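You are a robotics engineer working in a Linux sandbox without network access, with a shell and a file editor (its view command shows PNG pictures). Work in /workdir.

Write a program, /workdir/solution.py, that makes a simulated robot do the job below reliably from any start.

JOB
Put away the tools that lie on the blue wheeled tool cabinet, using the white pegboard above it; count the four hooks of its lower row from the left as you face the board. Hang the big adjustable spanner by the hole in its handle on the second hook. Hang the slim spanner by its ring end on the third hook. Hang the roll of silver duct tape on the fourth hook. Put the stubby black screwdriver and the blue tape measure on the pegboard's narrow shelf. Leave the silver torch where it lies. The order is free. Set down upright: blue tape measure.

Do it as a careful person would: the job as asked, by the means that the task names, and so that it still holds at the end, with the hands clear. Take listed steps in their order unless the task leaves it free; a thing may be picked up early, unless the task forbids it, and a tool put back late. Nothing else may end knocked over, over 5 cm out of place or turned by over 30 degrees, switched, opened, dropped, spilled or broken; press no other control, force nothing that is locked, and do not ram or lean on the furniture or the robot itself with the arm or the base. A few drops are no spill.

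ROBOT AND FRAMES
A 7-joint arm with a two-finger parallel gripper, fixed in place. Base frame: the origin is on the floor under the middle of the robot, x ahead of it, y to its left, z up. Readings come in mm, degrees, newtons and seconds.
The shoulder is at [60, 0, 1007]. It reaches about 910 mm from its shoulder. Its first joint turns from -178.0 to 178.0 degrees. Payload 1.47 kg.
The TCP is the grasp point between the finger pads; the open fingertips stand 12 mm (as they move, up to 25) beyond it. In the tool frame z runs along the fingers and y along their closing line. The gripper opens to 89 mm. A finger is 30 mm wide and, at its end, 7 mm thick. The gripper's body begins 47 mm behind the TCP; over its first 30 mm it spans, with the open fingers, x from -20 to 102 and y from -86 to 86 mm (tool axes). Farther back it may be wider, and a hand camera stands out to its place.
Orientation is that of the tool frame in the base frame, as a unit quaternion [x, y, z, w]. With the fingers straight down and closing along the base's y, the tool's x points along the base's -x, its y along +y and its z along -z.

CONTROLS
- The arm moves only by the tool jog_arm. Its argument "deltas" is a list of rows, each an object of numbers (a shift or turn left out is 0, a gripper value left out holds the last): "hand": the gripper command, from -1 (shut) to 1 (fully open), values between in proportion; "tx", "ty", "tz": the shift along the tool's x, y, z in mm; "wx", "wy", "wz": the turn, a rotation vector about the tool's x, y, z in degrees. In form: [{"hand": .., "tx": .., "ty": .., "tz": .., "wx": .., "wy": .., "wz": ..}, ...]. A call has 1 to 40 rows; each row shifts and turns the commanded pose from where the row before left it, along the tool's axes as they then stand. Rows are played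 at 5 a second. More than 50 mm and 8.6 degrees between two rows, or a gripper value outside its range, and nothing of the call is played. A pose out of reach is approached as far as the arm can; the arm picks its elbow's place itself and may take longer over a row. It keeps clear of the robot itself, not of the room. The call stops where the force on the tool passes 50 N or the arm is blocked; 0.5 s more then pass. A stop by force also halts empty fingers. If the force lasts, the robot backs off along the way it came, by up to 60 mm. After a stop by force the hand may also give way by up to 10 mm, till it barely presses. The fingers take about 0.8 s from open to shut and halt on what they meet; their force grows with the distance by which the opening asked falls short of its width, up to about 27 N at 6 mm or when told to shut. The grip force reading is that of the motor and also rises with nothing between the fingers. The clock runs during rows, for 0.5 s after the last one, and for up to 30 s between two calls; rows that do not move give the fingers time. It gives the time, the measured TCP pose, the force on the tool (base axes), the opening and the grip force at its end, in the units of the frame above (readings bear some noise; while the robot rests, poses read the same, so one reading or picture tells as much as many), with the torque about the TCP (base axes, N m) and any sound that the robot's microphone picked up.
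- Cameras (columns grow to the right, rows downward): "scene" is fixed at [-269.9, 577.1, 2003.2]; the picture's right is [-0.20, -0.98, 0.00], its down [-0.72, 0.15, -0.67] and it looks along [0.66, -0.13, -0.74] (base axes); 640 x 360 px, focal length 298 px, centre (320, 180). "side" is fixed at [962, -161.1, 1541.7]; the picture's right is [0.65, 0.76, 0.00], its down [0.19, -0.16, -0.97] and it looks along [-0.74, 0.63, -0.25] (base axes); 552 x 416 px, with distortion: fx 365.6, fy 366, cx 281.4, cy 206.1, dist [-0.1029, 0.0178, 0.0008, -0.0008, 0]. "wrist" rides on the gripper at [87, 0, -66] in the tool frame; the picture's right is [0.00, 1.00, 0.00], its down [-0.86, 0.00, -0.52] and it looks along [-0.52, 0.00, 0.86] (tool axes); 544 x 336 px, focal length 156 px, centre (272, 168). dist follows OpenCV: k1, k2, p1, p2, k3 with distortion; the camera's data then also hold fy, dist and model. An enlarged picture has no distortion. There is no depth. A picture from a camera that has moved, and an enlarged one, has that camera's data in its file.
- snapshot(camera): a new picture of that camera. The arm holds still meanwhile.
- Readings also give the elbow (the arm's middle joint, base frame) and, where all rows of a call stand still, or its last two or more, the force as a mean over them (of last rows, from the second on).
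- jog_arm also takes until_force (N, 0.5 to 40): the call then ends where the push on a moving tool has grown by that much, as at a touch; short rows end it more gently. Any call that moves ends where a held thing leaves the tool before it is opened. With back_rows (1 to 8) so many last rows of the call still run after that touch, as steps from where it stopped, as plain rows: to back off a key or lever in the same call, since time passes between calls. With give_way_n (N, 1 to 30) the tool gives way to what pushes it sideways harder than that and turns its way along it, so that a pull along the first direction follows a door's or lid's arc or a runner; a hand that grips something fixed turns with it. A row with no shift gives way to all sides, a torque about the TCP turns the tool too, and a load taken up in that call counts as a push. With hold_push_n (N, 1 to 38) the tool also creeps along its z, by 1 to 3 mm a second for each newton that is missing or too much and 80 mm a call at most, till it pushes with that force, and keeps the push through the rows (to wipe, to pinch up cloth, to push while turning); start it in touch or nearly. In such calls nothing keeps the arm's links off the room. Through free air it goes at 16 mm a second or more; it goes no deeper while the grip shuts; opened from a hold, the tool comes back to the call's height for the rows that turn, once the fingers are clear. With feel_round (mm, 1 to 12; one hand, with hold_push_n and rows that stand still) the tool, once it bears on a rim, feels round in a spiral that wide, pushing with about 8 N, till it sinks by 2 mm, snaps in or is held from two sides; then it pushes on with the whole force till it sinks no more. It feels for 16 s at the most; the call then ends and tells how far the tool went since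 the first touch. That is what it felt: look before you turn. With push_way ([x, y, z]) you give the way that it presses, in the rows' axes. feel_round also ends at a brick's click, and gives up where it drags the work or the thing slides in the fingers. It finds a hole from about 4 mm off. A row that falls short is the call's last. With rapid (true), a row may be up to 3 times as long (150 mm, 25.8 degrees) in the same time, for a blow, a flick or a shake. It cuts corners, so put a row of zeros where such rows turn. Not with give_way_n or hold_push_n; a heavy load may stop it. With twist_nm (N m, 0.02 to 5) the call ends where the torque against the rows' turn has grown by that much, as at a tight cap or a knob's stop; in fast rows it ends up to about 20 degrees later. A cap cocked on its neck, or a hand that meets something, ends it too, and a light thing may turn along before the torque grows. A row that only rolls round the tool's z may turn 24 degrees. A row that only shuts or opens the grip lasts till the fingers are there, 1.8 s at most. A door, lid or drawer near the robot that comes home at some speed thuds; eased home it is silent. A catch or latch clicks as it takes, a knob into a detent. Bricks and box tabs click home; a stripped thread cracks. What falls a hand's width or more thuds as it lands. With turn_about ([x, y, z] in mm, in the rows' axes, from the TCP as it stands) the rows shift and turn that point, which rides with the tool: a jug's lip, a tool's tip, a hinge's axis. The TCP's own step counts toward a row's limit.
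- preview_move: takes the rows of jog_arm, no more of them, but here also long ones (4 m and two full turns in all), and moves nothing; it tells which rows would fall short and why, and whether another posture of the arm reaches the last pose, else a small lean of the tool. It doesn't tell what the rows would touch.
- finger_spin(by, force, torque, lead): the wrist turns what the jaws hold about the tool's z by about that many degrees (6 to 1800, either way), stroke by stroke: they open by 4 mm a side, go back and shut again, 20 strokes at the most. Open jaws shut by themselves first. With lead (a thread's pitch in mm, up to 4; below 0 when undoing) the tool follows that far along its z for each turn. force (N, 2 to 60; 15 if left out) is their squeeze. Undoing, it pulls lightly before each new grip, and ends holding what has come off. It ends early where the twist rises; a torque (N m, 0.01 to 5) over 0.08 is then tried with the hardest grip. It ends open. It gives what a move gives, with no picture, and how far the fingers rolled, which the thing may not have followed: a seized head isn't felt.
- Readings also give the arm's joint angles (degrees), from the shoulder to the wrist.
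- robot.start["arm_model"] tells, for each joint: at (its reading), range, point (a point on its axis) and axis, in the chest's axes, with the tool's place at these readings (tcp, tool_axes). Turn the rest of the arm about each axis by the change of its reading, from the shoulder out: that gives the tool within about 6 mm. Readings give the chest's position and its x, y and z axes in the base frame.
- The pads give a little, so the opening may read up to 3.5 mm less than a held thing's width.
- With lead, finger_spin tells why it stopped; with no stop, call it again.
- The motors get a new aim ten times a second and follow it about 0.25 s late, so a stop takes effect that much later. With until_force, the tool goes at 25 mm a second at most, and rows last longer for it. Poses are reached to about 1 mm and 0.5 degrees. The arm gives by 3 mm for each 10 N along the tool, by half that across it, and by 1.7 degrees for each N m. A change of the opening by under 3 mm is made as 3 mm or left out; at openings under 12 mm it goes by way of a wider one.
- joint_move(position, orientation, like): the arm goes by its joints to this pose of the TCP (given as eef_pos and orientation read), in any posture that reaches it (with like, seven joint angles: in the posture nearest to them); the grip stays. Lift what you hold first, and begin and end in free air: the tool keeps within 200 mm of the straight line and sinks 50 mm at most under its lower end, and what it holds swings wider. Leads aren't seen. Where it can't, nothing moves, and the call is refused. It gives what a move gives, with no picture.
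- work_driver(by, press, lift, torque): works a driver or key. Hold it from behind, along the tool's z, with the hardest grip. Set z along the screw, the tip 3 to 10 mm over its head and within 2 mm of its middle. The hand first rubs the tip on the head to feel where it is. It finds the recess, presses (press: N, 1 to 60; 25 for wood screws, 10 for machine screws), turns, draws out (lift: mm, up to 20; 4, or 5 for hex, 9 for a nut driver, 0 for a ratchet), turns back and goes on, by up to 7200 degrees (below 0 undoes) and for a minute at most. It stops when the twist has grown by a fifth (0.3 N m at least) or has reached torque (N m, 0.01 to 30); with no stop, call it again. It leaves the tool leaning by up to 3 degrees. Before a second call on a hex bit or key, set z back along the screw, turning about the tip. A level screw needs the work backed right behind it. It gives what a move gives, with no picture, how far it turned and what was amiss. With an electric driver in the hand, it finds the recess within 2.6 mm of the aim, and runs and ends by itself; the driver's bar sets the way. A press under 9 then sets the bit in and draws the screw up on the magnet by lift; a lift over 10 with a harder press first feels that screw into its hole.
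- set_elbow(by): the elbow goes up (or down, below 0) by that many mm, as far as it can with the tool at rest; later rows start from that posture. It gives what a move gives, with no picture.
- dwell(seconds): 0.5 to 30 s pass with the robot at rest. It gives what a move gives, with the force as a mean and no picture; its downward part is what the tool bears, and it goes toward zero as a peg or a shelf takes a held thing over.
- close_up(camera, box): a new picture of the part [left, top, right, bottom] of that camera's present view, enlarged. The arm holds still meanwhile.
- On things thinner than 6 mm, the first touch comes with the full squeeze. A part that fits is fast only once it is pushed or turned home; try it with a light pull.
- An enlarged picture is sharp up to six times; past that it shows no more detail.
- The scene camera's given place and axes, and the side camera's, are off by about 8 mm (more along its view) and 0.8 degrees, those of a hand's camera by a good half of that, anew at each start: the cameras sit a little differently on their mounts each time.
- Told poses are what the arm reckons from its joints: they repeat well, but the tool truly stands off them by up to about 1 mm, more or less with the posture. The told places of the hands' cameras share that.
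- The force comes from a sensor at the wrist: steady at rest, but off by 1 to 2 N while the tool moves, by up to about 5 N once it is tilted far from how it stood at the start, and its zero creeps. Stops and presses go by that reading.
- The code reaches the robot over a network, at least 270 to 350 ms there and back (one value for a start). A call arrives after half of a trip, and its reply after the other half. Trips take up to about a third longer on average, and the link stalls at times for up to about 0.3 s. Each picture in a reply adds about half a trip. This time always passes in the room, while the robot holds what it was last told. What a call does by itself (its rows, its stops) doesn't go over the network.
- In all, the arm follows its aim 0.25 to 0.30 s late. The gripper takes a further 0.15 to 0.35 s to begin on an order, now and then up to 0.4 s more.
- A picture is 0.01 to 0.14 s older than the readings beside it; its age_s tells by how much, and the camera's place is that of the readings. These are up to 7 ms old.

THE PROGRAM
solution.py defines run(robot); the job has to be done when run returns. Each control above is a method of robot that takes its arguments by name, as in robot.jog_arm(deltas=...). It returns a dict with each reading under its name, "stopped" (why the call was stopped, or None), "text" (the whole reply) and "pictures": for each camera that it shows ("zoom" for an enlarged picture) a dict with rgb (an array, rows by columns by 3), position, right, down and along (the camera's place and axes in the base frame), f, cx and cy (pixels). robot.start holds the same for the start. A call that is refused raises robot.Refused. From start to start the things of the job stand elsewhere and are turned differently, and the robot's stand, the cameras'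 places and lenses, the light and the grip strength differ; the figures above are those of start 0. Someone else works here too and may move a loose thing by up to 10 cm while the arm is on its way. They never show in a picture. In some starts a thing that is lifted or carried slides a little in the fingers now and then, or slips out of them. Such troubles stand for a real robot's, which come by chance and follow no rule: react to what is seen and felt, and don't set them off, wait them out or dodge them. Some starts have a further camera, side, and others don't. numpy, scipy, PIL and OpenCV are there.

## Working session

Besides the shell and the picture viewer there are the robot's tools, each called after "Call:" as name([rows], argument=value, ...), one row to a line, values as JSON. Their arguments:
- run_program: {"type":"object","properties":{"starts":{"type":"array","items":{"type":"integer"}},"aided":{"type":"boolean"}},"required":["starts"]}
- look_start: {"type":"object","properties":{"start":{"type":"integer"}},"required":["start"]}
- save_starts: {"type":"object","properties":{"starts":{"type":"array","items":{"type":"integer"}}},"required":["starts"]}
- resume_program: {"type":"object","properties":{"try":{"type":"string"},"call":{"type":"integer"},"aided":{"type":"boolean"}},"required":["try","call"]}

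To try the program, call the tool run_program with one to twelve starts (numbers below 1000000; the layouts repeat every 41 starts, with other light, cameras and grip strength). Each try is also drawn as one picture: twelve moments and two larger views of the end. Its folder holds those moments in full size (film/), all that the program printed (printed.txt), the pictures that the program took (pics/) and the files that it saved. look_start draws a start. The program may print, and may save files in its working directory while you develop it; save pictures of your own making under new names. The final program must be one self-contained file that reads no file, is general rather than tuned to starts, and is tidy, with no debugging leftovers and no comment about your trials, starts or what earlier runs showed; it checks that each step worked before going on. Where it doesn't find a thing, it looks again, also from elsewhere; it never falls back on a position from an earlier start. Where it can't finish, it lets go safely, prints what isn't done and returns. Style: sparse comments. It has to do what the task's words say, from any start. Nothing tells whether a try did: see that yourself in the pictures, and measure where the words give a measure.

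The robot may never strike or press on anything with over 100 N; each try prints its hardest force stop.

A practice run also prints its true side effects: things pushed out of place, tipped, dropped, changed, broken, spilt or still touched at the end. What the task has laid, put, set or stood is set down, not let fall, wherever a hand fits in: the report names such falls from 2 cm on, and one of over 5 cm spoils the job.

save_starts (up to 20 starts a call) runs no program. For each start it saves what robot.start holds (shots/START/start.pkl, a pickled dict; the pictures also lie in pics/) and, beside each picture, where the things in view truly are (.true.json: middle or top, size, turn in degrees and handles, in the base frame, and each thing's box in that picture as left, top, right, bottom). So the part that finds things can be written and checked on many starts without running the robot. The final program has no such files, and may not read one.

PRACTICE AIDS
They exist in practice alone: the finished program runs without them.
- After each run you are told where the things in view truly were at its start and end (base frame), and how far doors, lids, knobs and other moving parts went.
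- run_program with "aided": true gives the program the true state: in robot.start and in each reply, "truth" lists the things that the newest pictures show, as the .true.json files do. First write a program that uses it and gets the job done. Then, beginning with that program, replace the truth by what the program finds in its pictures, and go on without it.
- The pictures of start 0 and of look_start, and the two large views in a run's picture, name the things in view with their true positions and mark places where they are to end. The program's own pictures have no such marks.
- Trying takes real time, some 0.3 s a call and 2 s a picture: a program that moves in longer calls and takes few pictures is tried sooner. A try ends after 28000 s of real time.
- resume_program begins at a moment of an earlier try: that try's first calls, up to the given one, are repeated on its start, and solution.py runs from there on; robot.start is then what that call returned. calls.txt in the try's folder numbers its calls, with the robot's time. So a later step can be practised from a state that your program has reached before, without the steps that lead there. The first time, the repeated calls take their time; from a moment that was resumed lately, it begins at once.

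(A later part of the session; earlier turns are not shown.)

```bash
cd /workdir/dev; cp -r src src_026; cat src/10_head.py src/20_arm.py
```

```text
"""Put the tools on the cabinet away on the pegboard.

Work is done in a room frame: x runs right along the board, y into the board
(its face is y = 0) and z up from the floor. Lengths are in mm, angles in degrees.
"""
import copy
from collections import namedtuple
from contextlib import suppress
from itertools import product

import cv2
import numpy as np
from scipy import ndimage
from scipy.optimize import least_squares
from scipy.spatial.transform import Rotation

X, Y, Z = np.eye(3)
inv = np.linalg.inv
rng = np.random.default_rng(0)

MAT = 960.0
CABINET, CABINET_Y = np.array([337.0, 226.0]), -208.0
RIM_WIDTH, RIM_HEIGHT = 6.5, 12.0
PEG_PITCH = 25.4
SHELF_Y, SHELF_Z, SHELF_DEPTH = -47.0, 1228.0, 86.0
HOOK_XS = PEG_PITCH * np.array([-14.5, -4.5, 4.5, 14.5])
HOOK_REACH, HOOK_RISE, TIP_LENGTH = 74.0, 9.8, 19.5
TIP_WAY = np.array([0, -0.438, 0.899])


class Trouble(Exception):
    """A step did not work out."""


class Lost(Trouble):
    """The carried thing has left the fingers."""


class Regrip(Trouble):
    """The carried thing has to be laid down and taken anew."""


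class Moved(Trouble):
    """The things on the mat are not where they were seen."""


# ---------------------------------------------------------------- geometry

def unit(v):
    v = np.asarray(v, float)
    return v / np.maximum(np.linalg.norm(v, axis=-1, keepdims=True), 1e-9)


def frame(p=(0, 0, 0), R=np.eye(3)):
    p, R = np.asarray(p, float), np.asarray(R, float)
    T = np.zeros(np.broadcast_shapes(p.shape[:-1], R.shape[:-2]) + (4, 4))
    T[..., :3, :3], T[..., :3, 3], T[..., 3, 3] = R, p, 1
    return T


def spin(axis, angle):
    a = np.radians(angle)
    i, j = (axis + 1) % 3, (axis + 2) % 3
    R = np.zeros(np.shape(a) + (3, 3))
    R[..., axis, axis] = 1
    R[..., i, i] = R[..., j, j] = np.cos(a)
    R[..., j, i], R[..., i, j] = np.sin(a), -np.sin(a)
    return R


def turn(axis, angle):
    return frame(R=spin(axis, angle))


def twist(v):
    """Frames from rows of a shift and a rotation vector."""
    v = np.asarray(v, float)
    return frame(v[..., :3], Rotation.from_rotvec(v[..., 3:], degrees=True).as_matrix())


def untwist(T):
    return np.r_[T[:3, 3], Rotation.from_matrix(T[:3, :3]).as_rotvec(degrees=True)]


def apart(A, B):
    """Distance and angle between two poses."""
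    d = untwist(inv(A) @ B)
    return np.linalg.norm(d[:3]), np.linalg.norm(d[3:])


def axes(z, x):
    z = unit(z)
    x = unit(x - np.dot(x, z) * z)
    return np.stack([x, np.cross(z, x), z], 1)


def moved(T, points):
    return np.asarray(points, float) @ np.swapaxes(T[..., :3, :3], -1, -2) + T[..., None, :3, 3]


def at(T, point):
    return T[..., :3, :3] @ np.asarray(point, float) + T[..., :3, 3]


def between(A, B, step, angle):
    """Poses from after A up to B, no more than a step or an angle apart."""
    d = untwist(inv(A) @ B)
    n = int(np.ceil(max(np.linalg.norm(d[:3]) / step, np.linalg.norm(d[3:]) / angle, 1e-6)))
    return list(A @ twist(np.arange(1, n + 1)[:, None] / n * d))


def heading(v):
    return np.degrees(np.arctan2(v[1], v[0]))


def grid(*ranges):
    return np.stack(np.meshgrid(*ranges, indexing="ij"), -1).reshape(-1, len(ranges)).astype(float)


def settled(T, rest):
    """A pose with the height and tilt of another, keeping its own place and yaw."""
    return frame((*T[:2, 3], rest[2, 3]), spin(2, heading(T[:3, :3] @ rest[0, :3])) @ rest[:3, :3])


def block(low, high):
    """An obstacle: middle, half sizes, yaw and corner radius in plan."""
    low, high = np.array(low, float), np.array(high, float)
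    return np.r_[(low + high) / 2, (high - low) / 2, 0, 0]


def gaps(balls, blocks):
    """For each ball (x, y, z, radius), its distance from the nearest block."""
    bx, by, bz, radius = np.moveaxis(balls, -1, 0).astype(np.float32, order="C")
    best = np.full_like(bx, 1e6)
    for x, y, z, hx, hy, hz, yaw, r in np.array(blocks, np.float32):
        c, s = np.cos(np.radians(yaw)), np.sin(np.radians(yaw))
        dx, dy = (c * (bx - x) + s * (by - y), c * (by - y) - s * (bx - x)) if yaw else (bx - x, by - y)
        plan = np.maximum(np.abs(dx) - (hx - r), 0) ** 2 + np.maximum(np.abs(dy) - (hy - r), 0) ** 2
        if r:
            plan = np.maximum(np.sqrt(plan) - r, 0) ** 2
        best = np.minimum(best, plan + np.maximum(np.abs(bz - z) - hz, 0) ** 2)
    return np.sqrt(best) - radius


def padded(points, margin):
    return (np.asarray(points)[:, None] + grid(*[(-margin, margin)] * 3)).reshape(-1, 3)


def carried(T, balls):
    p = moved(T, balls[:, :3])
    return np.concatenate([p, np.broadcast_to(balls[:, 3:], p.shape[:-1] + (1,))], -1)


# ---------------------------------------------------------------- the arm

SHOULDER = np.array([60.0, 0, 1007])
UPPER, FORE, WRIST = np.array([[52.5, 0, 293], [-77.5, 0, 342.5], [-76, 0, 246.8]])
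FLIP = np.diag([-1.0, -1, 1])
OPEN = 88.9
JOINT_ROOM = np.array([45, 25, 25, 25, 25, 25, 25])
ROW_KEYS = ("tx", "ty", "tz", "wx", "wy", "wz")
CRAMPED, SHORT = "there is no room for the arm", "the arm falls short"
MAST = [block((-140, 130, 700), (-60, 210, 1500)), block((-135, 80, 1495), (15, 260, 1595))]
COLUMN = [block((-10, -70, 600), (130, 70, 1070))]
UPPER_BALLS = np.array([[20, 0, 170, 70], [52, 0, 250, 62], [52, 45, 293, 62], [52, -45, 293, 62]], float)
FORE_BALLS = np.array([[-77, 0, z, 50] for z in (90, 150, 210)]
                      + [[0, -70, 0, 52], [-38, -80, 42, 46], [-77, -80, 90, 48], [-77, -40, 100, 48]], float)
YOKE_BALLS = np.array([[0, s * y, z, r] for s in (-1, 1) for y, z, r in ((35, -85, 42), (50, -40, 40), (48, 0, 44))], float)
WRIST_BALLS = np.array([[0, 0, 0, 48], [-40, 0, 10, 50], [-76, 0, -5, 50], [-76, 0, 35, 46]], float)
WRIST_SWING = np.array([[0, 0, -WRIST[2], 140]])


def finger_tip(width):
    """How far the fingertips stand beyond the TCP at an opening."""
    return np.sqrt(55.0 ** 2 - (35.5 - (OPEN - width) / 2) ** 2) - 30


def hand_balls(width):
    tip, w = finger_tip(width), width / 2
    side = [(x, w + 4, tip - z, 4) for x in (-11, 0, 11) for z in (4, 13)]
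    side += [(x, w + 7, tip - z, 7) for x in (-8, 8) for z in (20, 33)]
    side += [(0, w + 13, tip - 47, 15), (0, 44 + 0.8 * w, -44 - 0.6 * w, 12), (0, 30 + w, -40 - 0.3 * w, 12),
             (0, 31, -69, 24), (0, 25, -100, 31), (0, 17, -135, 38), (-45, 8, -100, 21)]
    middle = [(0, 0, -69, 24), (0, 0, -175, 41), (0, -45, -175, 14), (95, 0, -88, 24), (62, 0, -116, 14)]
    return np.array(side + [(x, -y, z, r) for x, y, z, r in side] + middle, float)


def links(q):
    """Frames of the upper arm, forearm, wrist yoke, wrist and tool in the base frame."""
    R3 = spin(2, q[..., 0]) @ spin(1, q[..., 1]) @ spin(2, q[..., 2])
    R4 = R3 @ spin(1, q[..., 3])
    R5 = R4 @ spin(2, q[..., 4])
    R6 = R5 @ spin(1, q[..., 5])
    elbow = SHOULDER + R3 @ UPPER
    wrist = elbow + R4 @ FORE
    return (frame(SHOULDER, R3), frame(elbow, R4), frame(wrist, R5), frame(wrist, R6),
            frame(wrist + R6 @ WRIST, R6 @ spin(2, q[..., 6]) @ FLIP))


def solve(T, limits):
    """Joint angles that give a tool pose, sampled over the last joint."""
    q7 = np.arange(limits[6, 0], limits[6, 1], 2.0)
    R6 = T[:3, :3] @ FLIP @ spin(2, -q7)
    wrist = T[:3, 3] - SHOULDER - R6 @ WRIST
    a, b = np.linalg.norm(UPPER), np.linalg.norm(FORE)
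    bend = ((wrist ** 2).sum(1) - a * a - b * b) / (2 * a * b)
    q7, R6, wrist, bend = (v[np.abs(bend) < 0.985] for v in (q7, R6, wrist, bend))
    q4 = np.degrees(np.arccos(bend) + np.arctan2(UPPER[0], UPPER[2]) - np.arctan2(FORE[0], FORE[2]))
    R4 = spin(1, q4)
    w, w3 = unit(wrist), unit(UPPER + R4 @ FORE)
    cone = (w3 * R4[:, :, 2]).sum(1)
    f3 = unit(R4[:, :, 2] - cone[:, None] * w3)
    lean = (R6[:, :, 1] * w).sum(1)
    e1 = unit(R6[:, :, 1] - lean[:, None] * w)
    swivel = -cone * lean / np.sqrt((1 - cone ** 2) * (1 - lean ** 2) + 1e-12)
    found = []
    for side in (1, -1):
        f = swivel[:, None] * e1 + side * np.sqrt(np.clip(1 - swivel ** 2, 0, 1))[:, None] * np.cross(w, e1)
        R3 = np.stack([w, f, np.cross(w, f)], 2) @ np.stack([w3, f3, np.cross(w3, f3)], 1)
        M = np.swapaxes(R3 @ R4, 1, 2) @ R6
        for s in (1, -1):
            q = np.degrees([np.arctan2(s * R3[:, 1, 2], s * R3[:, 0, 2]), s * np.arccos(np.clip(R3[:, 2, 2], -1, 1)),
                            np.arctan2(s * R3[:, 2, 1], -s * R3[:, 2, 0]), np.radians(q4),
                            np.arctan2(-M[:, 0, 1], M[:, 1, 1]), np.arctan2(-M[:, 2, 0], M[:, 2, 2]), np.radians(q7)])
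            found.append(q.T[np.abs(swivel) < 1])
    q = np.concatenate(found)
    return q[((q > limits[:, 0]) & (q < limits[:, 1])).all(1)]


def follow(q, poses, stops):
    """The postures along tool poses, as the robot turns its joints as little as it can."""
    track = []
    for T in np.repeat(poses, 2, 0):
        upper, fore, yoke, wrist, tool = links(q)
        shafts = np.stack([0 * q[..., :3] + Z, spin(2, q[..., 0])[..., 1], upper[..., :3, 2], fore[..., :3, 1],
                           yoke[..., :3, 2], wrist[..., :3, 1], tool[..., :3, 2]], -2)
        levers = tool[..., None, :3, 3] - np.stack([upper, upper, upper, fore, yoke, wrist, tool], -3)[..., :3, 3]
        effect = np.concatenate([np.cross(shafts, levers) / 300, shafts], -1)
        miss = np.concatenate([(T - tool)[..., :3, 3] / 300, np.cross(tool[..., :3, :3], T[:3, :3], axis=-2).sum(-1) / 2], -1)
        for _ in range(2):
            step = np.degrees(effect @ np.linalg.solve(np.swapaxes(effect, -1, -2) @ effect + 1e-4 * np.eye(6), miss[..., None]))[..., 0]
            effect = effect * np.where(step > 0, q < stops[:, 1], q > stops[:, 0])[..., None]
        q = np.clip(q + step / np.maximum(np.abs(step).max(-1, keepdims=True) / 20, 1), *stops.T)
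        track.append(q)
    return np.array(track[1::2])


def shortened(path, passable):
    for _ in range(80):
        if len(path) == 2:
            break
        i = rng.integers(1, len(path) - 1)
        q = path[i] + rng.random(7) * 0.6 * ((path[i - 1] + path[i + 1]) / 2 - path[i])
        if passable(path[i - 1], path[i + 1]):
            del path[i]
        elif passable(path[i - 1], q) and passable(q, path[i + 1]):
            path[i] = q
    return path


def arm_balls(q):
    return np.concatenate([carried(T, b) for T, b in zip(links(q), (UPPER_BALLS, FORE_BALLS, YOKE_BALLS, WRIST_BALLS))], -2)


def own_gap(q):
    balls = arm_balls(q)
    return np.minimum(gaps(balls, MAST).min(-1), gaps(balls[..., len(UPPER_BALLS) + len(FORE_BALLS):, :], COLUMN).min(-1))


class Arm:
    """Moves the robot in the room frame, clear of the blocks, and on long ways also of the fences."""

    def __init__(self, robot):
        self.robot, self.reading = robot, robot.start
        self.stops = np.array(robot.start["arm_model"]["range"], float)
        self.limits = self.stops + [8, -8]
        self.room = np.eye(4)
        self.blocks, self.fences = [], []
        self.load = None
        self.held_width = None

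    @property
    def pose(self):
        R = Rotation.from_quat(self.reading["orientation"]).as_matrix()
        return inv(self.room) @ frame(self.reading["eef_pos"], R)

    @property
    def joints(self):
        return np.array(self.reading["joint angles"], float)

    @property
    def width(self):
        return self.reading["width"]

    @property
    def force(self):
        return self.room[:3, :3].T @ np.array(self.reading.get("mean force", self.reading["contact_force"]))

    def tool_balls(self, width=None, load=None):
        balls = hand_balls(self.width if width is None else width)
        load = self.load if load is None else load
        return balls if load is None else np.vstack([balls, load])

    def arm_gap(self, q, blocks):
        balls = arm_balls(q)
        balls[..., :3] = moved(inv(self.room), balls[..., :3])
        return gaps(balls, blocks).min(-1)

    def margins(self, q):
        """How far postures keep from the robot itself, the blocks and the fences, and how well a load keeps over the mat."""
        tool, balls = links(q)[4], self.tool_balls()
        own = np.min([own_gap(q), gaps(carried(tool, balls), MAST + COLUMN).min(-1) - 20,
                      4 * (150 - q[..., 3]), 4 * (160 - q[..., 5])], 0)
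        tool = inv(self.room) @ tool
        room = [np.minimum(gaps(carried(tool, balls), b).min(-1), self.arm_gap(q, b)) for b in (self.blocks, self.fences)]
        x, y, z = np.moveaxis(tool[..., :3, 3], -1, 0)
        edge = np.min([CABINET[0] - np.abs(x), y - CABINET_Y + CABINET[1], MAT + 500 - z], 0)
        return np.stack([own, *room, edge + 1e3 * (self.load is None)], -1)

    def strain(self, q):
        """A cost for postures with a low elbow, a stretched arm, a straight wrist or a joint near its stop."""
        room = np.minimum(q - self.limits[:, 0], self.limits[:, 1] - q)
        return (np.clip(JOINT_ROOM - room, 0, None).sum(-1) * 3 + np.clip(np.abs(q[..., 3] - 90) - 30, 0, None) * 3
                + np.clip(18 - np.abs(q[..., 5]), 0, None) * 2 + (1300 - links(q)[1][..., 2, 3]) * 0.5)

    def handy_postures(self, T, blocks):
        q = solve(T, self.limits)
        q = q[np.unique(np.round(q / 25), axis=0, return_index=True)[1]]
        q = q[np.minimum(own_gap(q), self.arm_gap(q, blocks)) > 8]
        return q[np.argsort(self.strain(q))[:60]]

    def course(self, q, poses, blocks):
        """For postures that begin a way through the poses: whether the arm gets through, and at what cost."""
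        poses = self.room @ np.array(poses[:1] + [T for a, b in zip(poses, poses[1:]) for T in between(a, b, 30, 3)])
        track = follow(q, poses, self.stops)
        miss = (np.abs(links(track)[4] - poses[:, None]) * (100, 100, 100, 1)).max((2, 3))
        track = track[::-2]
        gap = np.minimum(own_gap(track), self.arm_gap(track, blocks)).min(0)
        free = ((track > self.stops[:, 0] + 2) & (track < self.stops[:, 1] - 2)).all((0, 2))
        good = free & (gap > 8) & (miss.max(0) < 10) & (miss[-1] < 2)
        return good, self.strain(track).max(0) + np.clip(50 - gap, 0, None) * 2 + np.clip(18 - gap, 0, 10) * 10 + 200 * ~good

    def postures(self, poses, blocks, bound=1e4):
        """Postures to begin a way through the poses in, and their costs, which take in those of the postures near by."""
        for T in (poses[-1], poses[0]):
            q = self.handy_postures(self.room @ T, blocks)
            if not len(q) or self.strain(q[0]) > bound:
                return q[:0], np.zeros(0)
        good, cost = self.course(q, poses, blocks)
        weight = np.exp(-((q[good, None] - q) ** 2).sum(2) / 40 ** 2)
        return q[good], weight @ cost / weight.sum(1)

    def route(self, goal):
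        """Postures that lead to the goal, by growing a tree from each end."""
        ends = np.array([self.joints, goal])
        slack, need = self.margins(ends) - 1, np.full(4, 25.0)

        def advance(a, b):
            q = np.linspace(a, b, int(np.abs(b - a).max() / 2) + 2)
            floor = (slack + 0.5 * np.abs(q[:, None] - ends).max(2, keepdims=True)).min(1)
            bad = (self.margins(q) < np.minimum(floor, need)).any(1)
            return q[int(0.8 * bad.argmax())] if bad.any() else b

        trees = [[ends[0]]], [[ends[1]]]
        for n in range(600):
            need[3] = 25 - max(n - 200, 0) / 2
            aim = np.clip(ends[0] + rng.random() * (goal - ends[0]) + rng.normal(0, 15 + n / 8, 7), *self.limits.T) if n else goal
            for tree in trees if n % 2 else trees[::-1]:
                path = min(tree, key=lambda p: np.linalg.norm(p[-1] - aim))
                tree.append(path + [advance(path[-1], aim)])
                met, aim = tree[-1][-1] is aim, tree[-1][-1]
            if met:
                return shortened(trees[0][-1] + trees[1][-1][-2::-1], lambda a, b: advance(a, b) is b)
        raise Trouble("no clear way for the arm")

    def take(self, reply):
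        self.reading = reply
        if self.load is not None and (self.width < self.held_width * 0.55 or "left the tool" in (reply["stopped"] or "")):
            self.held_width = self.load = None
            raise Lost("it slipped out of the fingers")
        return reply["stopped"]

    def nearest(self, postures, costs):
        return postures[(costs + np.linalg.norm(postures - self.joints, axis=1)).argmin()]

    def travel(self, goals, costs):
        """Go to the tool pose that the postures share, planning anew if the elbow goes its own way."""
        target = inv(self.room) @ links(goals[0])[4]
        stuck = 0
        for _ in range(14):
            way = self.route(self.nearest(goals, costs))
            dense = np.concatenate([np.linspace(a, b, int(np.abs(b - a).max()) + 2)[1:] for a, b in zip(way, way[1:])])
            poses = inv(self.room) @ links(dense)[4]
            step, angle = (40, 8) if self.load is None else (25, 6)
            rows, last = [], self.pose
            for i in range(len(poses)):
                ahead = apart(last, poses[min(i + 1, len(poses) - 1)])
                if i == len(poses) - 1 or ahead[0] > step or ahead[1] > angle:
                    rows.append(i)
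                    last = poses[i]
            for n in range(0, len(rows), 12):
                leg = rows[n:n + 12]
                stop = self.jog(poses[leg], 49, 8.5)
                if stop and "force" in stop:
                    raise Trouble(f"the arm was stopped on its way ({stop})")
                self.raise_elbow(dense[leg[-1]])
                if not self.is_at(poses[leg[-1]]):
                    stuck += 1
                    if stuck > 1:
                        self.repose(dense[leg[-1]:])
                    break
                if leg[-1] != rows[-1] and np.abs(self.joints - dense[leg[-1]]).max() > 30:
                    break
            if self.is_at(target):
                return
        raise Trouble("the arm does not get there")

    def is_at(self, T):
        distance, angle = apart(self.pose, T)
        return distance < 5 and angle < 2.5

    def raise_elbow(self, q):
        """Bring the elbow up to where a posture has it, if the wrist has room to swing."""
        rise = links(q)[1][2, 3] - self.reading["elbow"][2]
        if rise > 40 and gaps(carried(self.pose, WRIST_SWING), self.blocks).min() > 0:
            self.take(self.robot.set_elbow(by=float(rise)))

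    def repose(self, ahead):
        """Let the robot change by its joints to a roomy one of the postures ahead, which is only safe in free air."""
        ends = np.array([self.joints, ahead[np.minimum(self.margins(ahead)[:, 0], 20).argmax()]])
        for rise in (0, 60, 120):
            lifts = [between(T, frame(rise * Z) @ T, 30, 3) for T in links(ends)[4]]
            here, there = (follow(q, lift, self.stops)[-1] for q, lift in zip(ends, lifts))
            if self.margins(np.array([here, there]))[:, 1:3].min() > 70:
                self.jog([self.shifted(rise * Z)], 30)
                T = lifts[1][-1]
                with suppress(self.robot.Refused):
                    self.take(self.robot.joint_move(position=T[:3, 3].tolist(), like=there.tolist(),
                                                    orientation=Rotation.from_matrix(T[:3, :3]).as_quat().tolist()))
                return

    def reach(self, poses):
        """Go to the handiest of several tool poses; earlier ones are preferred."""
        options = []
        for rank, T in enumerate(poses):
            if gaps(carried(T, self.tool_balls()), self.blocks + self.fences).min() > 20:
                q, cost = self.postures([T], self.blocks + self.fences)
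                if len(q):
                    options.append(((cost + np.linalg.norm(q - self.joints, axis=1)).min() + 6 * rank, q, cost))
        if not options:
            raise Trouble("a pose is out of reach")
        self.travel(*min(options, key=lambda o: o[0])[1:])

    def jog(self, poses, step=12.0, angle=4.0, keep=5.0, **options):
        """Go in straight lines through the poses while the arm keeps clear; returns why it stopped, if it did."""
        path = [self.pose]
        for T in poses:
            path += between(path[-1], T, step, angle)
        while len(path) > 1:
            gap = self.arm_gap(follow(self.joints, self.room @ np.array(path[:41]), self.stops), self.blocks)
            count = np.logical_and.accumulate(gap[1:] > min(keep, gap[0] - 1)).sum()
            if not count:
                return CRAMPED
            rows = [dict(zip(ROW_KEYS, untwist(inv(a) @ b).tolist())) for a, b in zip(path[:count], path[1:])]
            stop = self.take(self.robot.jog_arm(deltas=rows, **options))
            if stop or not self.is_at(path[count]):
                return stop or SHORT
            path = path[count:]
        return None

    def feel(self, poses, force, step=12.0):
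        """Go to a pose, or through several, until a touch; returns whether there was one."""
        stop = self.jog(np.reshape(poses, (-1, 4, 4)), step, until_force=force)
        if stop and "force" not in stop:
            raise Trouble(stop)
        return bool(stop)

    def shifted(self, v):
        return frame(v) @ self.pose

    def rest(self, seconds=0.5):
        self.take(self.robot.dwell(seconds=seconds))
        return self.force

    def set_width(self, width):
        self.take(self.robot.jog_arm(deltas=[{"hand": float(np.clip(2 * width / OPEN - 1, -1, 1))}]))
```

```bash
cd /workdir/dev; cat src/70_job.py
```

```text
# ---------------------------------------------------------------- the job

MOST_TRIES = 20


class Job(Scout):
    def __init__(self, robot):
        super().__init__(robot)
        self.tools = [t for kind in (Screwdriver, TapeMeasure, DuctTape, Spanner) for t in self.things if isinstance(t, kind)]
        self.hold = None
        self.way_out = []

    def hands(self, path):
        return [T @ self.hold for T in path]

    def held_pose(self):
        return self.arm.pose @ inv(self.hold)

    def set_hold(self, thing, pose):
        self.hold = inv(pose) @ self.arm.pose
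        self.arm.load, self.arm.held_width = carried(inv(self.hold), thing.balls), self.arm.width

    def back_out(self):
        way, self.way_out = self.way_out, []
        if way:
            self.arm.jog(way, step=5, until_force=20)

    def approach(self, thing, plan):
        """Go over a thing and look at it again; gives the hand's pose on it."""
        self.keep_clear()
        self.arm.set_width(plan.grip.opening)
        self.arm.travel(*plan.postures)
        self.confirm(thing)
        if thing.tries % 2:
            self.confirm_neighbours(thing)
        return thing.pose @ plan.grip.pose

    def descend(self, thing, hand):
        if sweep([stand_off(hand), hand], hand_balls(self.arm.width), self.blocks(thing)[1:]) < 0:
            raise Trouble("there is no room for the fingers")
        self.way_out = [stand_off(hand)]
        if self.arm.feel([stand_off(hand), hand], 6):
            raise Moved("the hand met something on its way down")

    def push_clear(self, thing, plan):
        """Press the shut fingertips on a thing and slide it over the mat."""
        arm, shift = self.arm, (plan.goal[-1] - thing.pose)[:3, 3]
        hand = self.approach(thing, plan)
        arm.set_width(0)
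        self.descend(thing, frame(22 * Z) @ hand)
        push = float(np.clip(8 + arm.force[2], 3, 14))
        if not arm.feel(frame(-8 * Z) @ hand, 3, 2):
            raise Moved("it is not under the fingertips")
        leg = frame(20 * unit(shift))
        for _ in range(round(np.linalg.norm(shift) / 20)):
            stop = arm.jog([leg @ arm.pose], step=2, until_force=18, hold_push_n=push, push_way=(-arm.pose[2, :3]).tolist())
            thing.pose = leg @ thing.pose
            if stop or arm.pose[2, 3] < hand[2, 3] - 5:
                break
        self.way_out = [arm.shifted(20 * Z), stand_off(arm.pose)]
        self.back_out()
        self.survey()

    def pick(self, thing, plan):
        arm, grip = self.arm, plan.grip
        self.descend(thing, self.approach(thing, plan))
        seen = refit(thing.edges, thing.pose, self.alone(thing, self.close_look(thing)),
                     (9, 9, 0, 0, 0, 9), True, frame(at(thing.pose, thing.middle)), 0.25)
        off = untwist(inv(seen.pose @ grip.pose) @ arm.pose)
        if seen.score < 0.15 < seen.sight or np.linalg.norm(off[:3]) > 6:
            raise Moved("it is not between the fingers")
        arm.set_width(0)
        if abs(arm.width - grip.width) > 6:
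            arm.set_width(grip.opening)
            raise Moved("the fingers did not close on it as they should")
        thing.pose = arm.pose @ inv(grip.pose @ twist(off * (1, 0, 1, 0, 1, 0)))
        if isinstance(thing, Spanner):
            seen = self.sight(thing, self.eyes.look(padded(moved(thing.pose, thing.telltale), 24)), 1.5)
            thing.pose = seen.pose if seen.score > 0.5 else thing.pose
        self.set_hold(thing, thing.pose)
        thing.pose, self.way_out = None, lifting(arm.pose)[1:]
        arm.jog(lifting(arm.pose))
        self.way_out = []

    def check_hold(self, thing):
        """Look how the thing sits in the fingers now; returns how far it has slid or turned."""
        arm, start, exact = self.arm, self.arm.pose, isinstance(thing, Spanner)
        sags = frame(np.outer(thing.sags, start[2, 1] * start[:3, 1] - Z))
        for aside in (0, 60, -60) if exact else (0,):
            if aside:
                arm.jog([frame(aside * X) @ start], step=20)
            pose = self.held_pose()
            view = self.eyes.look(padded(moved(pose, thing.telltale), 28), not isinstance(thing, ShelfThing))
            seen = refit(thing.edges, pose, [view], thing.give, exact, arm.pose, 0.05 if exact else 0.23, sags)
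            slid = max(apart(pose, seen.pose))
            if seen.score > 0.65 if exact else seen.score > 0.42 and slid > 6:
                self.set_hold(thing, seen.pose)
                return slid
        return 0

    def present(self, thing, goals, planned=None):
        """Bring the held thing to where a goal's path begins, and give that path."""
        arm = self.arm
        for _ in range(4):
            held = thing, self.hold, arm.width, arm.joints
            path = planned and self.best_goal(*held, [(planned, 0)], 400)
            _, planned, postures = path if path and path[1] else self.best_goal(*held, goals)
            if planned is None:
                raise Regrip("it cannot go there as it is held")
            self.keep_clear()
            arm.travel(*postures)
            if self.check_hold(thing) < 5:
                return planned
        raise Regrip("it keeps sliding in the fingers")

    def lower(self, depth):
        """Go down gently till the held thing bears on something."""
        if not self.arm.feel(self.arm.shifted(-depth * Z), 3, 1):
            raise Trouble("nothing takes its weight")

    def let_go(self, thing, pose, placed):
        arm = self.arm
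        thing.pose, thing.placed, arm.load = pose, placed, None
        arm.set_width(arm.width + LET_GO)
        self.way_out = [arm.pose @ frame((0, 0, -70)) if placed else stand_off(arm.pose)]
        self.back_out()

    def carry_in(self, path):
        """Take the held thing along a path to just over its end; a touch near a station shifts the rest."""
        arm, aside = self.arm, np.eye(4)
        self.way_out = [arm.pose]
        for hand in self.hands(path[1:-1]):
            if arm.feel(aside @ hand, 5):
                short = (arm.pose - hand)[:3, 3] * (1, 1, 0)
                aside = frame(short + 2 * unit(short))
                if np.linalg.norm(short) > 12 or arm.feel(aside @ hand, 5):
                    raise Trouble("it met something on the way to its place")
            self.way_out.insert(0, aside @ hand)
        arm.feel(frame((0, 0, 10)) @ aside @ path[-1] @ self.hold, 4, 4)

    def seat(self, thing, height):
        """Lower a thing onto the shelf. If it bears early, it has sunk in the fingers or stands on the lip."""
        arm = self.arm
        self.lower(26)
        if self.held_pose()[2, 3] > height + 9:
            arm.jog([arm.shifted(3 * Z)])
            if arm.feel(arm.shifted(14 * Y), 3, 1):
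                arm.jog([arm.shifted(-3 * Y)])
            self.lower(40)
        if self.held_pose()[2, 3] > height + 9 + max(thing.sags):
            raise Trouble("it comes to rest too high")

    def shelve(self, thing, goals, planned):
        path = self.present(thing, goals, planned)
        self.carry_in(path)
        self.seat(thing, path[-1][2, 3])
        self.let_go(thing, settled(self.held_pose(), frame(path[-1][:3, 3])), True)

    def hang_roll(self, thing, goals, planned):
        path = self.present(thing, goals, planned)
        self.carry_in(path)
        self.lower(26)
        if self.held_pose()[2, 3] > path[-1][2, 3] + 15:
            raise Trouble("it comes to rest too high")
        self.let_go(thing, self.held_pose(), True)

    def set_down(self, thing, planned=None):
        """Put the held thing on the mat."""
        path = self.present(thing, self.mat_goals(thing), planned)
        self.carry_in(path)
        self.lower(26)
        self.let_go(thing, settled(self.held_pose(), path[-1]), False)

    def thread(self, thing, path):
        """Lower a spanner's hole over the hook's tip, and feel that it has caught; gives the force in free air."""
        arm = self.arm
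        over, through = self.hands(path[1:3])
        self.way_out = [frame((0, -70, -30)) @ over]
        if arm.jog([frame((0, -25, -5)) @ over], step=20) or arm.feel(over, 4) or arm.jog([over]):
            raise Trouble("it did not get over the hook")
        self.way_out.insert(0, over)
        free = arm.rest()
        if arm.feel(through, 3, 2):
            if apart(arm.pose, through)[0] > 9:
                raise Trouble("the hook's tip missed the hole")
            rub = unit(arm.force - free)
            through = frame(2 * (rub - rub @ TIP_WAY * TIP_WAY)) @ through
            self.hold = inv(path[2]) @ through
            arm.feel(through, 5, 1)
        self.way_out.insert(0, through)
        if not arm.feel(arm.shifted(path[2][:3, 0] * (thing.play + 4)), 2.5, 1):
            raise Trouble("the hook does not hold it")
        arm.jog([through])
        return free

    def ease_along(self, path, free):
        """Follow a path on the hook, giving way where it binds; the last few degrees may be left to the spanner."""
        arm, relief = self.arm, np.zeros(3)
        for T in [T for a, b in zip(path, path[1:]) for T in between(a, b, 4, 9)]:
            for _ in range(4):
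                stop = arm.jog([frame(relief) @ T @ self.hold], step=2, angle=2.5, keep=35, until_force=6)
                if stop in (CRAMPED, SHORT) and T[2, 0] < -0.9:
                    return
                push = arm.force - free
                if np.linalg.norm(push) > 3:
                    relief += unit(push) * min(0.12 * np.linalg.norm(push), 1)
                if not stop:
                    break
            else:
                raise Trouble("it binds on the hook")
            self.way_out.insert(0, arm.pose)

    def hang_spanner(self, thing, goals, planned):
        path = self.present(thing, goals, planned)
        free = self.thread(thing, path)
        self.ease_along(path[2:], free)
        self.lower(thing.play + 6)
        self.let_go(thing, self.held_pose(), True)

    def deliver(self, thing, planned):
        """Take the held thing to its place, by another way if one fails."""
        step = self.shelve if isinstance(thing, ShelfThing) else self.hang_spanner if isinstance(thing, Spanner) else self.hang_roll
        for attempt in range(3):
            goals = [(path, cost + 50 * attempt * rng.random()) for path, cost in thing.goals(self.hooks)]
            try:
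                return step(thing, goals, None if attempt else planned)
            except (Lost, Regrip):
                raise
            except Trouble as trouble:
                print(f"{thing.name}: {trouble}")
                self.back_out()
        raise Regrip("it needs a new grip")

    def choose(self):
        """The next move: in the usual order, unless a tool is hemmed in."""
        moves = []
        for thing in self.tools:
            if not thing.placed and thing.pose is not None and thing.tries < MOST_TRIES:
                moves.append(self.next_move(thing))
                if moves[-1].cost < (560 if isinstance(thing, ShelfThing) else 420):
                    return moves[-1]
        moves += [self.slide(move.thing) for move in moves]
        return min((move for move in moves if move.plan.grip), key=lambda move: move.cost, default=None)

    def put_away(self, move):
        thing = move.thing
        thing.tries += 1
        thing.balked.append(thing.pose @ move.plan.grip.pose)
        (self.push_clear if move.kind == SLIDE else self.pick)(thing, move.plan)
        thing.balked.clear()
        if move.kind == TURN:
            self.set_down(thing, move.plan.goal)
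        elif move.kind == HOME:
            self.deliver(thing, move.plan.goal)
            if not self.is_in_place(thing) and not self.inspect(thing):
                thing.placed = False
                raise Moved("it did not stay in its place")

    def lay_down(self):
        """Lower whatever is held onto the freest part of the mat, just as it is held."""
        arm = self.arm
        load, arm.load = arm.load, None
        if load is None:
            return
        self.back_out()
        spots = grid(range(-220, 221, 40), range(-300, -139, 40), [MAT])
        poses = frame(spots, arm.pose[:3, :3])
        room = np.minimum(gaps(carried(poses, arm.tool_balls(load=load)) * (1, 1, 0, 1) + (0, 0, MAT, 0), self.loose()).min(1), 40)
        down = poses[(room - 0.05 * np.linalg.norm(spots - arm.pose[:3, 3], axis=1)).argmax()]
        arm.jog([frame((0, 0, max(arm.pose[2, 3] - MAT, 130))) @ down], until_force=10)
        arm.jog([down], step=3, until_force=3)
        arm.set_width(arm.width + LET_GO)
        arm.jog([stand_off(arm.pose)], until_force=10)

    def recover(self, move, trouble):
        """Get back to an empty hand in free air, and find the things anew if they may have moved."""
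        arm, thing = self.arm, move.thing
        try:
            if arm.load is not None:
                self.back_out()
                self.set_down(thing)
        except Trouble:
            self.lay_down()
        if thing.pose is None:
            arm.set_width(move.plan.grip.opening)
            self.way_out = [arm.pose @ frame((0, 0, -70))] if self.way_out else []
        self.back_out()
        if thing.pose is None or isinstance(trouble, Moved):
            self.survey()
        if thing.pose is None and move.kind == HOME:
            thing.pose = move.plan.goal[-1]
            thing.placed = self.inspect(thing)
            thing.pose = thing.pose if thing.placed else None

    def work(self):
        self.find_bearings()
        for _ in range(3):
            self.survey()
            while move := self.choose():
                try:
                    self.put_away(move)
                except Trouble as trouble:
                    print(f"{move.thing.name}: {trouble}")
                    self.recover(move, trouble)
            for thing in self.tools:
                thing.placed = thing.placed and self.inspect(thing)
            if all(thing.placed for thing in self.tools):
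                return


def run(robot):
    job = Job(robot)
    try:
        job.work()
    except (Trouble, robot.Refused) as trouble:
        print(f"Stopped: {trouble}")
        job.lay_down()
    left = [thing.name for thing in job.tools if not thing.placed]
    print("Not done: " + ", ".join(left) if left else "All five tools are put away.")
```

```bash
cd /workdir/dev; cat src/30_eyes.py src/35_edges.py
```

```text
# ---------------------------------------------------------------- pictures

HAND_CAMERA = frame((87, 0, -66), axes((-0.5176, 0, 0.8556), Y))
BODY_SLOPE = 0.76


class View:
    """A picture and its camera's pose in the room."""

    def __init__(self, picture, room=np.eye(4), mount=np.eye(4)):
        self.rgb = np.asarray(picture["rgb"], np.float32)
        self.f, self.centre = picture["f"], np.array([picture["cx"], picture["cy"]]) - 0.5
        self.told = frame(picture["position"], axes(picture["along"], np.array(picture["right"], float)))
        self.pose = inv(room) @ self.told @ mount
        self.free = np.ones(self.rgb.shape[:2], np.float32)
        self.blurred = {}

    @property
    def eye(self):
        return self.pose[:3, 3]

    def project(self, points):
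        p = (points - self.eye) @ self.pose[:3, :3]
        return self.centre + self.f * p[..., :2] / np.maximum(p[..., 2:], 1e-2)

    def rays(self, pixels):
        return np.c_[(pixels - self.centre) / self.f, np.ones(len(pixels))]

    def hits(self, pixels, height, floor):
        """Where the pixels' rays come down to a height, as x and y of a frame on the floor."""
        T = inv(floor) @ self.pose
        rays = self.rays(pixels) @ T[:3, :3].T
        return T[:2, 3] + rays[:, :2] * (height - T[2, 3]) / np.minimum(rays[:, 2:], -1e-3)

    def hide(self, balls):
        for ball in balls:
            depth = (ball[:3] - self.eye) @ self.pose[:3, 2]
            if depth > ball[3] + 15:
                stretch = np.linalg.norm(ball[:3] - self.eye) / depth
                middle = tuple(int(v) for v in self.project(ball[:3]))
                cv2.circle(self.free, middle, int(self.f * (ball[3] + 2) * stretch / depth), 0, -1)

    def tones(self, blur):
        """Log brightness, blueness and the free area, blurred by about that many pixels."""
        blur = 2 ** (np.round(2 * np.log2(max(blur, 0.6))) / 2)
        if blur not in self.blurred:
            rgb = cv2.GaussianBlur(self.rgb, (0, 0), blur)
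            self.blurred[blur] = np.dstack([np.log(rgb.mean(2) + 10), blueness(rgb), self.free])
        return self.blurred[blur]

    def flat(self, plane, half, scale, image=None):
        """The picture laid onto a plane's x and y; also where it is valid."""
        x, y = (np.arange(-h, h + 1e-6, scale) for h in half)
        points = plane[:3, 3] + x[None, :, None] * plane[:3, 0] + y[:, None, None] * plane[:3, 1]
        pixels = self.project(points).astype(np.float32)
        image = self.rgb if image is None else image
        return (cv2.remap(image, pixels, None, cv2.INTER_LINEAR, borderMode=cv2.BORDER_REPLICATE),
                cv2.remap(self.free, pixels, None, cv2.INTER_LINEAR) > 0.99)


def blueness(rgb):
    return (rgb[..., 2] - rgb[..., 0]) / (rgb[..., 2] + rgb[..., 0] + 25)


def aimed(eye, target, up=Z, roll=0.0, raise_by=15.0):
    """A tool pose whose camera sees the target somewhat above the fingers."""
    way = np.subtract(target, eye, dtype=float)
    return frame(eye, axes(way, np.cross(way, up))) @ turn(2, roll) @ turn(0, -raise_by) @ inv(HAND_CAMERA)


class Eyes:
    def __init__(self, arm):
        self.arm, self.mount = arm, np.eye(4)

    def look(self, points=None, mask_hand=True):
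        """A picture of the hand's camera, enlarged to hold the points."""
        arm, whole = self.arm, self.arm.robot.start["pictures"]["wrist"]
        size = np.array(whole["rgb"].shape[1::-1], float)
        zoom = 1.0
        if points is not None:
            p = moved(inv(arm.pose @ HAND_CAMERA), points)
            pixels = np.clip([whole["cx"], whole["cy"]] + whole["f"] * p[:, :2] / np.maximum(p[:, 2:], 1), 0, size)
            low, high = pixels.min(0), pixels.max(0)
            zoom = min(6.0, (size / (high - low + 4)).min())
        if zoom > 1.1:
            half = size / zoom / 2
            middle = np.clip((low + high) / 2, half, size - half)
            box = np.round(np.r_[middle - half, middle + half]).astype(int).tolist()
            picture = arm.robot.close_up(camera="wrist", box=box)["pictures"]["zoom"]
        else:
            picture = arm.robot.snapshot(camera="wrist")["pictures"]["wrist"]
        view = View(picture, arm.room, self.mount)
        if mask_hand:
            view.hide(carried(arm.pose, hand_balls(arm.width)))
        view.free[max(int(view.centre[1] + BODY_SLOPE * view.f), 0):] = 0
        return view


def find_cabinet(view, near, reach, scale, yaws):
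    """The blue rim around the dark mat, searched about a frame: its pose and a score."""
    half = np.array([reach, reach])
    rgb, seen = view.flat(near @ frame((0, 0, MAT + RIM_HEIGHT)), half, scale)
    blue = (np.clip(blueness(rgb) * 5, 0, 1) * seen).astype(np.float32)
    dark = (rgb.mean(2) < 0.42 * np.percentile(view.rgb.mean(2), 80)) * (1 - blue) * seen
    steps = np.arange(-440, 441, scale)
    spots = np.stack(np.meshgrid(steps, steps), -1)

    def match(yaw):
        out = (np.abs(spots @ spin(2, yaw)[:2, :2]) - CABINET).max(-1)

        def band(middle, width):
            weight = np.exp(-((out - middle) / width) ** 2)
            return (weight / weight.sum()).astype(np.float32)

        score = (cv2.filter2D(blue, -1, band(-5, 7) - band(-30, 12), borderType=cv2.BORDER_CONSTANT)
                 + cv2.filter2D(dark, -1, band(-35, 18) - band(20, 14), borderType=cv2.BORDER_CONSTANT))
        row, column = np.unravel_index(score.argmax(), score.shape)
        return float(score.max()), yaw, np.array([column, row]) * scale - half

    best = max((match(yaw) for yaw in yaws), key=lambda m: m[0])
    score, yaw, middle = max((match(best[1] + d) for d in np.arange(-2, 2.1, 0.5)), key=lambda m: m[0])
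    return near @ frame((*middle, 0), spin(2, yaw)), score


def peg_holes(view):
    """Pixels of the pegboard's holes."""
    plane, half = frame((0, 0, 1500), spin(0, 90)), np.array([430.0, 230.0])
    rgb, seen = view.flat(plane, half, 1.0)
    grey = rgb.mean(2)
    board = cv2.medianBlur(grey.astype(np.uint8), 21).astype(np.float32)
    spot = cv2.GaussianBlur((board - grey) / (board + 5), (0, 0), 2.2)
    if seen.sum() < 1000:
        return np.zeros((0, 2))
    plain = ndimage.minimum_filter(board * seen, 25, mode="constant") > 0.65 * np.percentile(board[seen], 80)
    points = []
    for row, column in np.argwhere((spot == ndimage.maximum_filter(spot, 15)) & (spot > 0.08) & plain):
        weight = np.clip(spot[row - 8:row + 9, column - 8:column + 9] - 0.4 * spot[row, column], 0, None)
        points.append((*(np.array(ndimage.center_of_mass(weight))[::-1] + (column - 8, row - 8) - half), 0))
    points = moved(plane, np.reshape(points, (-1, 3)))
    return view.project(points[unit(points - view.eye)[:, 1] > 0.6])


def fit_board(views, room):
    """From the lattice of holes: the room frame, the hand camera's true mount, one hole's x and z, and the misfit."""
    rays = [view.rays(peg_holes(view)) for view in views]
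    if min(len(r) for r in rays) < 25:
        return room, np.eye(4), None, np.inf

    def board(x):
        return room @ twist([0, x[6], 0, 0, 0, x[7]])

    def hits(x, i):
        T = inv(board(x)) @ views[i].told @ twist(x[:6])
        d = rays[i] @ T[:3, :3].T
        return (T[:3, 3] - d * T[1, 3] / d[:, 1:2])[:, ::2] - x[8:]

    def wave(x, i):
        return np.exp(2j * np.pi * hits(x, i) / PEG_PITCH).mean(0)

    def misfit(x, cells):
        e = np.concatenate([hits(x, i) - c for i, c in enumerate(cells)]).ravel()
        return np.r_[e / (1 + e * e) ** 0.25, x[:3] / 4, x[3:6] / 0.4]

    tries = [np.r_[np.zeros(6), g, 0, 0] for g in grid(np.arange(-60, 61, 3), np.arange(-4, 4.1, 0.5))]
    x = max(tries, key=lambda x: sum(np.abs(wave(x, i)).sum() for i in range(len(views))))
    x[8:] = np.angle(wave(x, 0)) / (2 * np.pi) * PEG_PITCH
    for n in list(range(1, len(views) + 1)) + [len(views)]:
        cells = [np.round(hits(x, i) / PEG_PITCH - np.angle(wave(x, i)) / (2 * np.pi)) * PEG_PITCH for i in range(n)]
        fit = least_squares(misfit, x, args=(cells,))
        x = fit.x
    return board(x), twist(x[:6]), x[8:], np.median(np.abs(fit.fun))


# ---------------------------------------------------------------- fitting shapes to pictures

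# An edge sample is a row: two points (the one farther out makes the outline), the edge's tangent and outward
# normal, a radius, the way it must face to be seen, and its kind. Four samples in a row make one stretch.
# By its kind the inside is darker, brighter or bluer than the outside, or black or pale against anything.
DARK, ANY, BRIGHT, BLUE, BLACK, PALE = range(-1, 5)
Sighting = namedtuple("Sighting", "pose score sight")


def along(points, count):
    points = np.asarray(points, float)
    run = np.r_[0, np.cumsum(np.linalg.norm(np.diff(points, axis=0), axis=1))]
    marks = (np.arange(4 * count) + 0.5) / (4 * count) * run[-1]
    spot = [np.stack([np.interp(marks + d, run, p) for p in points.T], 1) for d in (-0.7, 0, 0.7)]
    return spot[1], unit(spot[2] - spot[0])


def samples(a, b, tangent, normal, radius, facing, kind):
    columns = a, b, tangent, normal, np.reshape(radius, (-1, 1)), facing, [kind]
    return np.hstack([np.broadcast_to(c, (len(a), np.shape(c)[-1])) for c in columns]).astype(np.float32)


def wall(points, heights, count, kind, rim=0):
    """The side of an outline that has the material on its left.

    With rim it is hidden from below, and seen edge-on it shows its upper (1) or lower (-1) rim.
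    """
    spots, tangent = along(np.c_[points, np.zeros(len(points))], count)
    normal = np.cross(tangent, Z)
    return samples(spots + heights[0] * Z, spots + heights[1] * Z, tangent, normal + rim * 0.25 * Z, 0,
                   abs(rim) * unit(Z + normal / 3), kind)


def label(points, height, count, kind):
    """The edge of a flat patch, which only shows well from above."""
    edges = wall(points, (height, height), count, kind)
    edges[:, 13:16] = 0.2 * Z
    return edges


def crest(x, z, radius, side, facing):
    """Where a face that is rounded about y turns out of sight."""
    spots, _ = along([(x, -11, z), (x, 11, z)], 2)
    return samples(spots, spots, Y, side * X, radius, facing * X, ANY)


def arc(radius, first, last, middle=(0, 0)):
    a = np.radians(np.linspace(first, last, 40))
    return np.stack([np.cos(a), np.sin(a)], 1) * radius + middle


def oblong(left, right, bottom, top):
    return [(left, bottom), (right, bottom), (right, top), (left, top), (left, bottom)]


def lathe(profile, count, kind):
    """Both sides of a body of revolution about x."""
    spots, _ = along(profile, count)
    axis = np.outer(spots[:, 0], X)
    return np.vstack([samples(axis, axis, X, s * Y, spots[:, 1], 0 * Z, kind) for s in (1, -1)])


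def rod(a, b, radius, count):
    way = np.subtract(b, a, dtype=float)
    T = frame(a, axes(np.cross(way, X), way))
    return placed(T, lathe([(0, radius), (np.linalg.norm(way), radius)], count, DARK))


def placed(T, edges):
    edges = edges.copy()
    for i in (0, 3, 6, 9, 13):
        edges[:, i:i + 3] = edges[:, i:i + 3] @ T[:3, :3].T + (i < 6) * T[:3, 3]
    return edges


def mirrored(edges):
    return placed(np.diag([1, -1, 1, 1]), edges)


def outline(edges, poses, view, size):
    """Pixels just inside and outside of each edge at each pose, and how well the edge faces the camera."""
    camera = (inv(poses) @ view.pose).astype(np.float32)
    eye, R = camera[:, None, :3, 3], camera[:, :3, :3]
    a, b = edges[:, :3] - eye, edges[:, 3:6] - eye
    ray = unit(a)
    out = np.cross(edges[:, 6:9], ray)
    seen = np.clip(np.linalg.norm(out, axis=-1) * 4 - 1, 0, 1)
    if edges[:, 13:16].any():
        seen *= np.where(edges[:, 13:16].any(1), np.clip(-5 * (ray * edges[:, 13:16]).sum(-1) - 0.3, 0, 1), 1)
    out = unit(out) * np.where((out * edges[:, 9:12]).sum(-1, keepdims=True) < 0, -1, 1).astype(np.float32)
    spot = (np.where((b * out).sum(-1, keepdims=True) > 0, b, a) + edges[:, 12:13] * out) @ R
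    step = size * out @ R
    inside, outside = ((view.centre + view.f * p[..., :2] / np.maximum(p[..., 2:], 1)).astype(np.float32)
                       for p in (spot - step, spot + step))
    return inside, outside, seen * (spot[..., 2] > 10)


def agreement(edges, poses, views, size, signed):
    """For each pose, how well the edges show in the views (0 to 1), and what share of them is in sight."""
    total, weight, sight = 0, 1e-3, 0
    kind = edges[::4, 16] * np.isin(edges[::4, 16], (DARK, BRIGHT, BLUE) if signed else BLUE)
    grey = (edges[:, 16] >= BLACK) | (kind.repeat(4) == BRIGHT)
    limit, slope = (np.select([edges[:, 16] == BLACK, edges[:, 16] == PALE], values, 0.4).astype(np.float32)
                    for values in (np.log([180, 80]), (-0.4, 0.4)))
    full = np.stack([np.select([kind == BRIGHT, kind == DARK], [0.5, 0.3], 0.16), np.full(len(kind), 0.15)], 1).repeat(4, 0)
    for view in views:
        scale = view.f / np.linalg.norm(at(poses[0], edges[0, :3]) - view.eye)
        pixels = max(size * scale, 0.9)
        inside, outside, facing = outline(edges, poses, view, pixels / scale)
        image = view.tones(pixels / 2)
        inside, outside = (cv2.remap(image, p, None, cv2.INTER_LINEAR) for p in (inside, outside))
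        seen = facing * (inside[..., 2] > 0.99) * (outside[..., 2] > 0.99)
        step = np.tanh((inside - outside)[..., :2] / full)
        step[..., 0] *= np.clip(np.minimum((inside[..., 0] - limit) / slope, 2 - 10 * inside[..., 1] * grey), 0, 1)
        step = (np.where(kind.repeat(4) == BLUE, step[..., 1], step[..., 0]) * seen).reshape(len(poses), -1, 4).sum(2)
        total = total + np.where(kind == ANY, np.abs(step), step * np.sign(kind)).sum(1)
        weight, sight = weight + seen.sum(1), np.maximum(sight, seen.sum(1) / (facing.sum(1) + 1))
    return total / (weight + 0.1 * len(edges)), sight


def settle(edges, start, views, spread, signed, pivot=np.eye(4), sizes=(3.0, 0.6), crowd=600, trust=0.0):
    """Search about a pose, by the given spread in the pivot's axes, for the best fit: that pose and its score."""
    spread, keep = np.array(spread, float), 24
    tries = rng.normal(size=(crowd, 6))
    tries[0] = 0
    for n, size in enumerate(np.geomspace(*sizes, 14)):
        poses = pivot @ twist(tries * spread) @ inv(pivot) @ start
        score = agreement(edges, poses, views, size, signed)[0] - trust * (tries ** 2).sum(1)
        order = np.argsort(-score)[:keep]
        best = tries[order]
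        a, b, c = (rng.random((3, 130)) ** 1.5 * keep).astype(int)
        tries = np.vstack([best, best[a] + 0.6 * (best[b] - best[c]) + rng.normal(size=(130, 6)) * 0.25 * 0.75 ** n])
    pose = poses[order[0]]
    score, sight = agreement(edges, pose[None], views, max(1.2, sizes[1]), signed)
    return Sighting(pose, float(score[0]), float(sight[0]))


def refit(edges, pose, views, spread, signed, pivot, margin, shifts=(np.eye(4),)):
    """The fit right at a pose, unless one farther off is better by a margin."""
    near = settle(edges, pose, views, np.minimum(spread, 0.5), signed, pivot, (1.5, 0.6), 100, 0.01)
    far = max((settle(edges, S @ pose, views, spread, signed, S @ pivot, crowd=1200, trust=0.006) for S in shifts),
              key=lambda seen: seen.score)
    return far if far.score > near.score + margin else near
```

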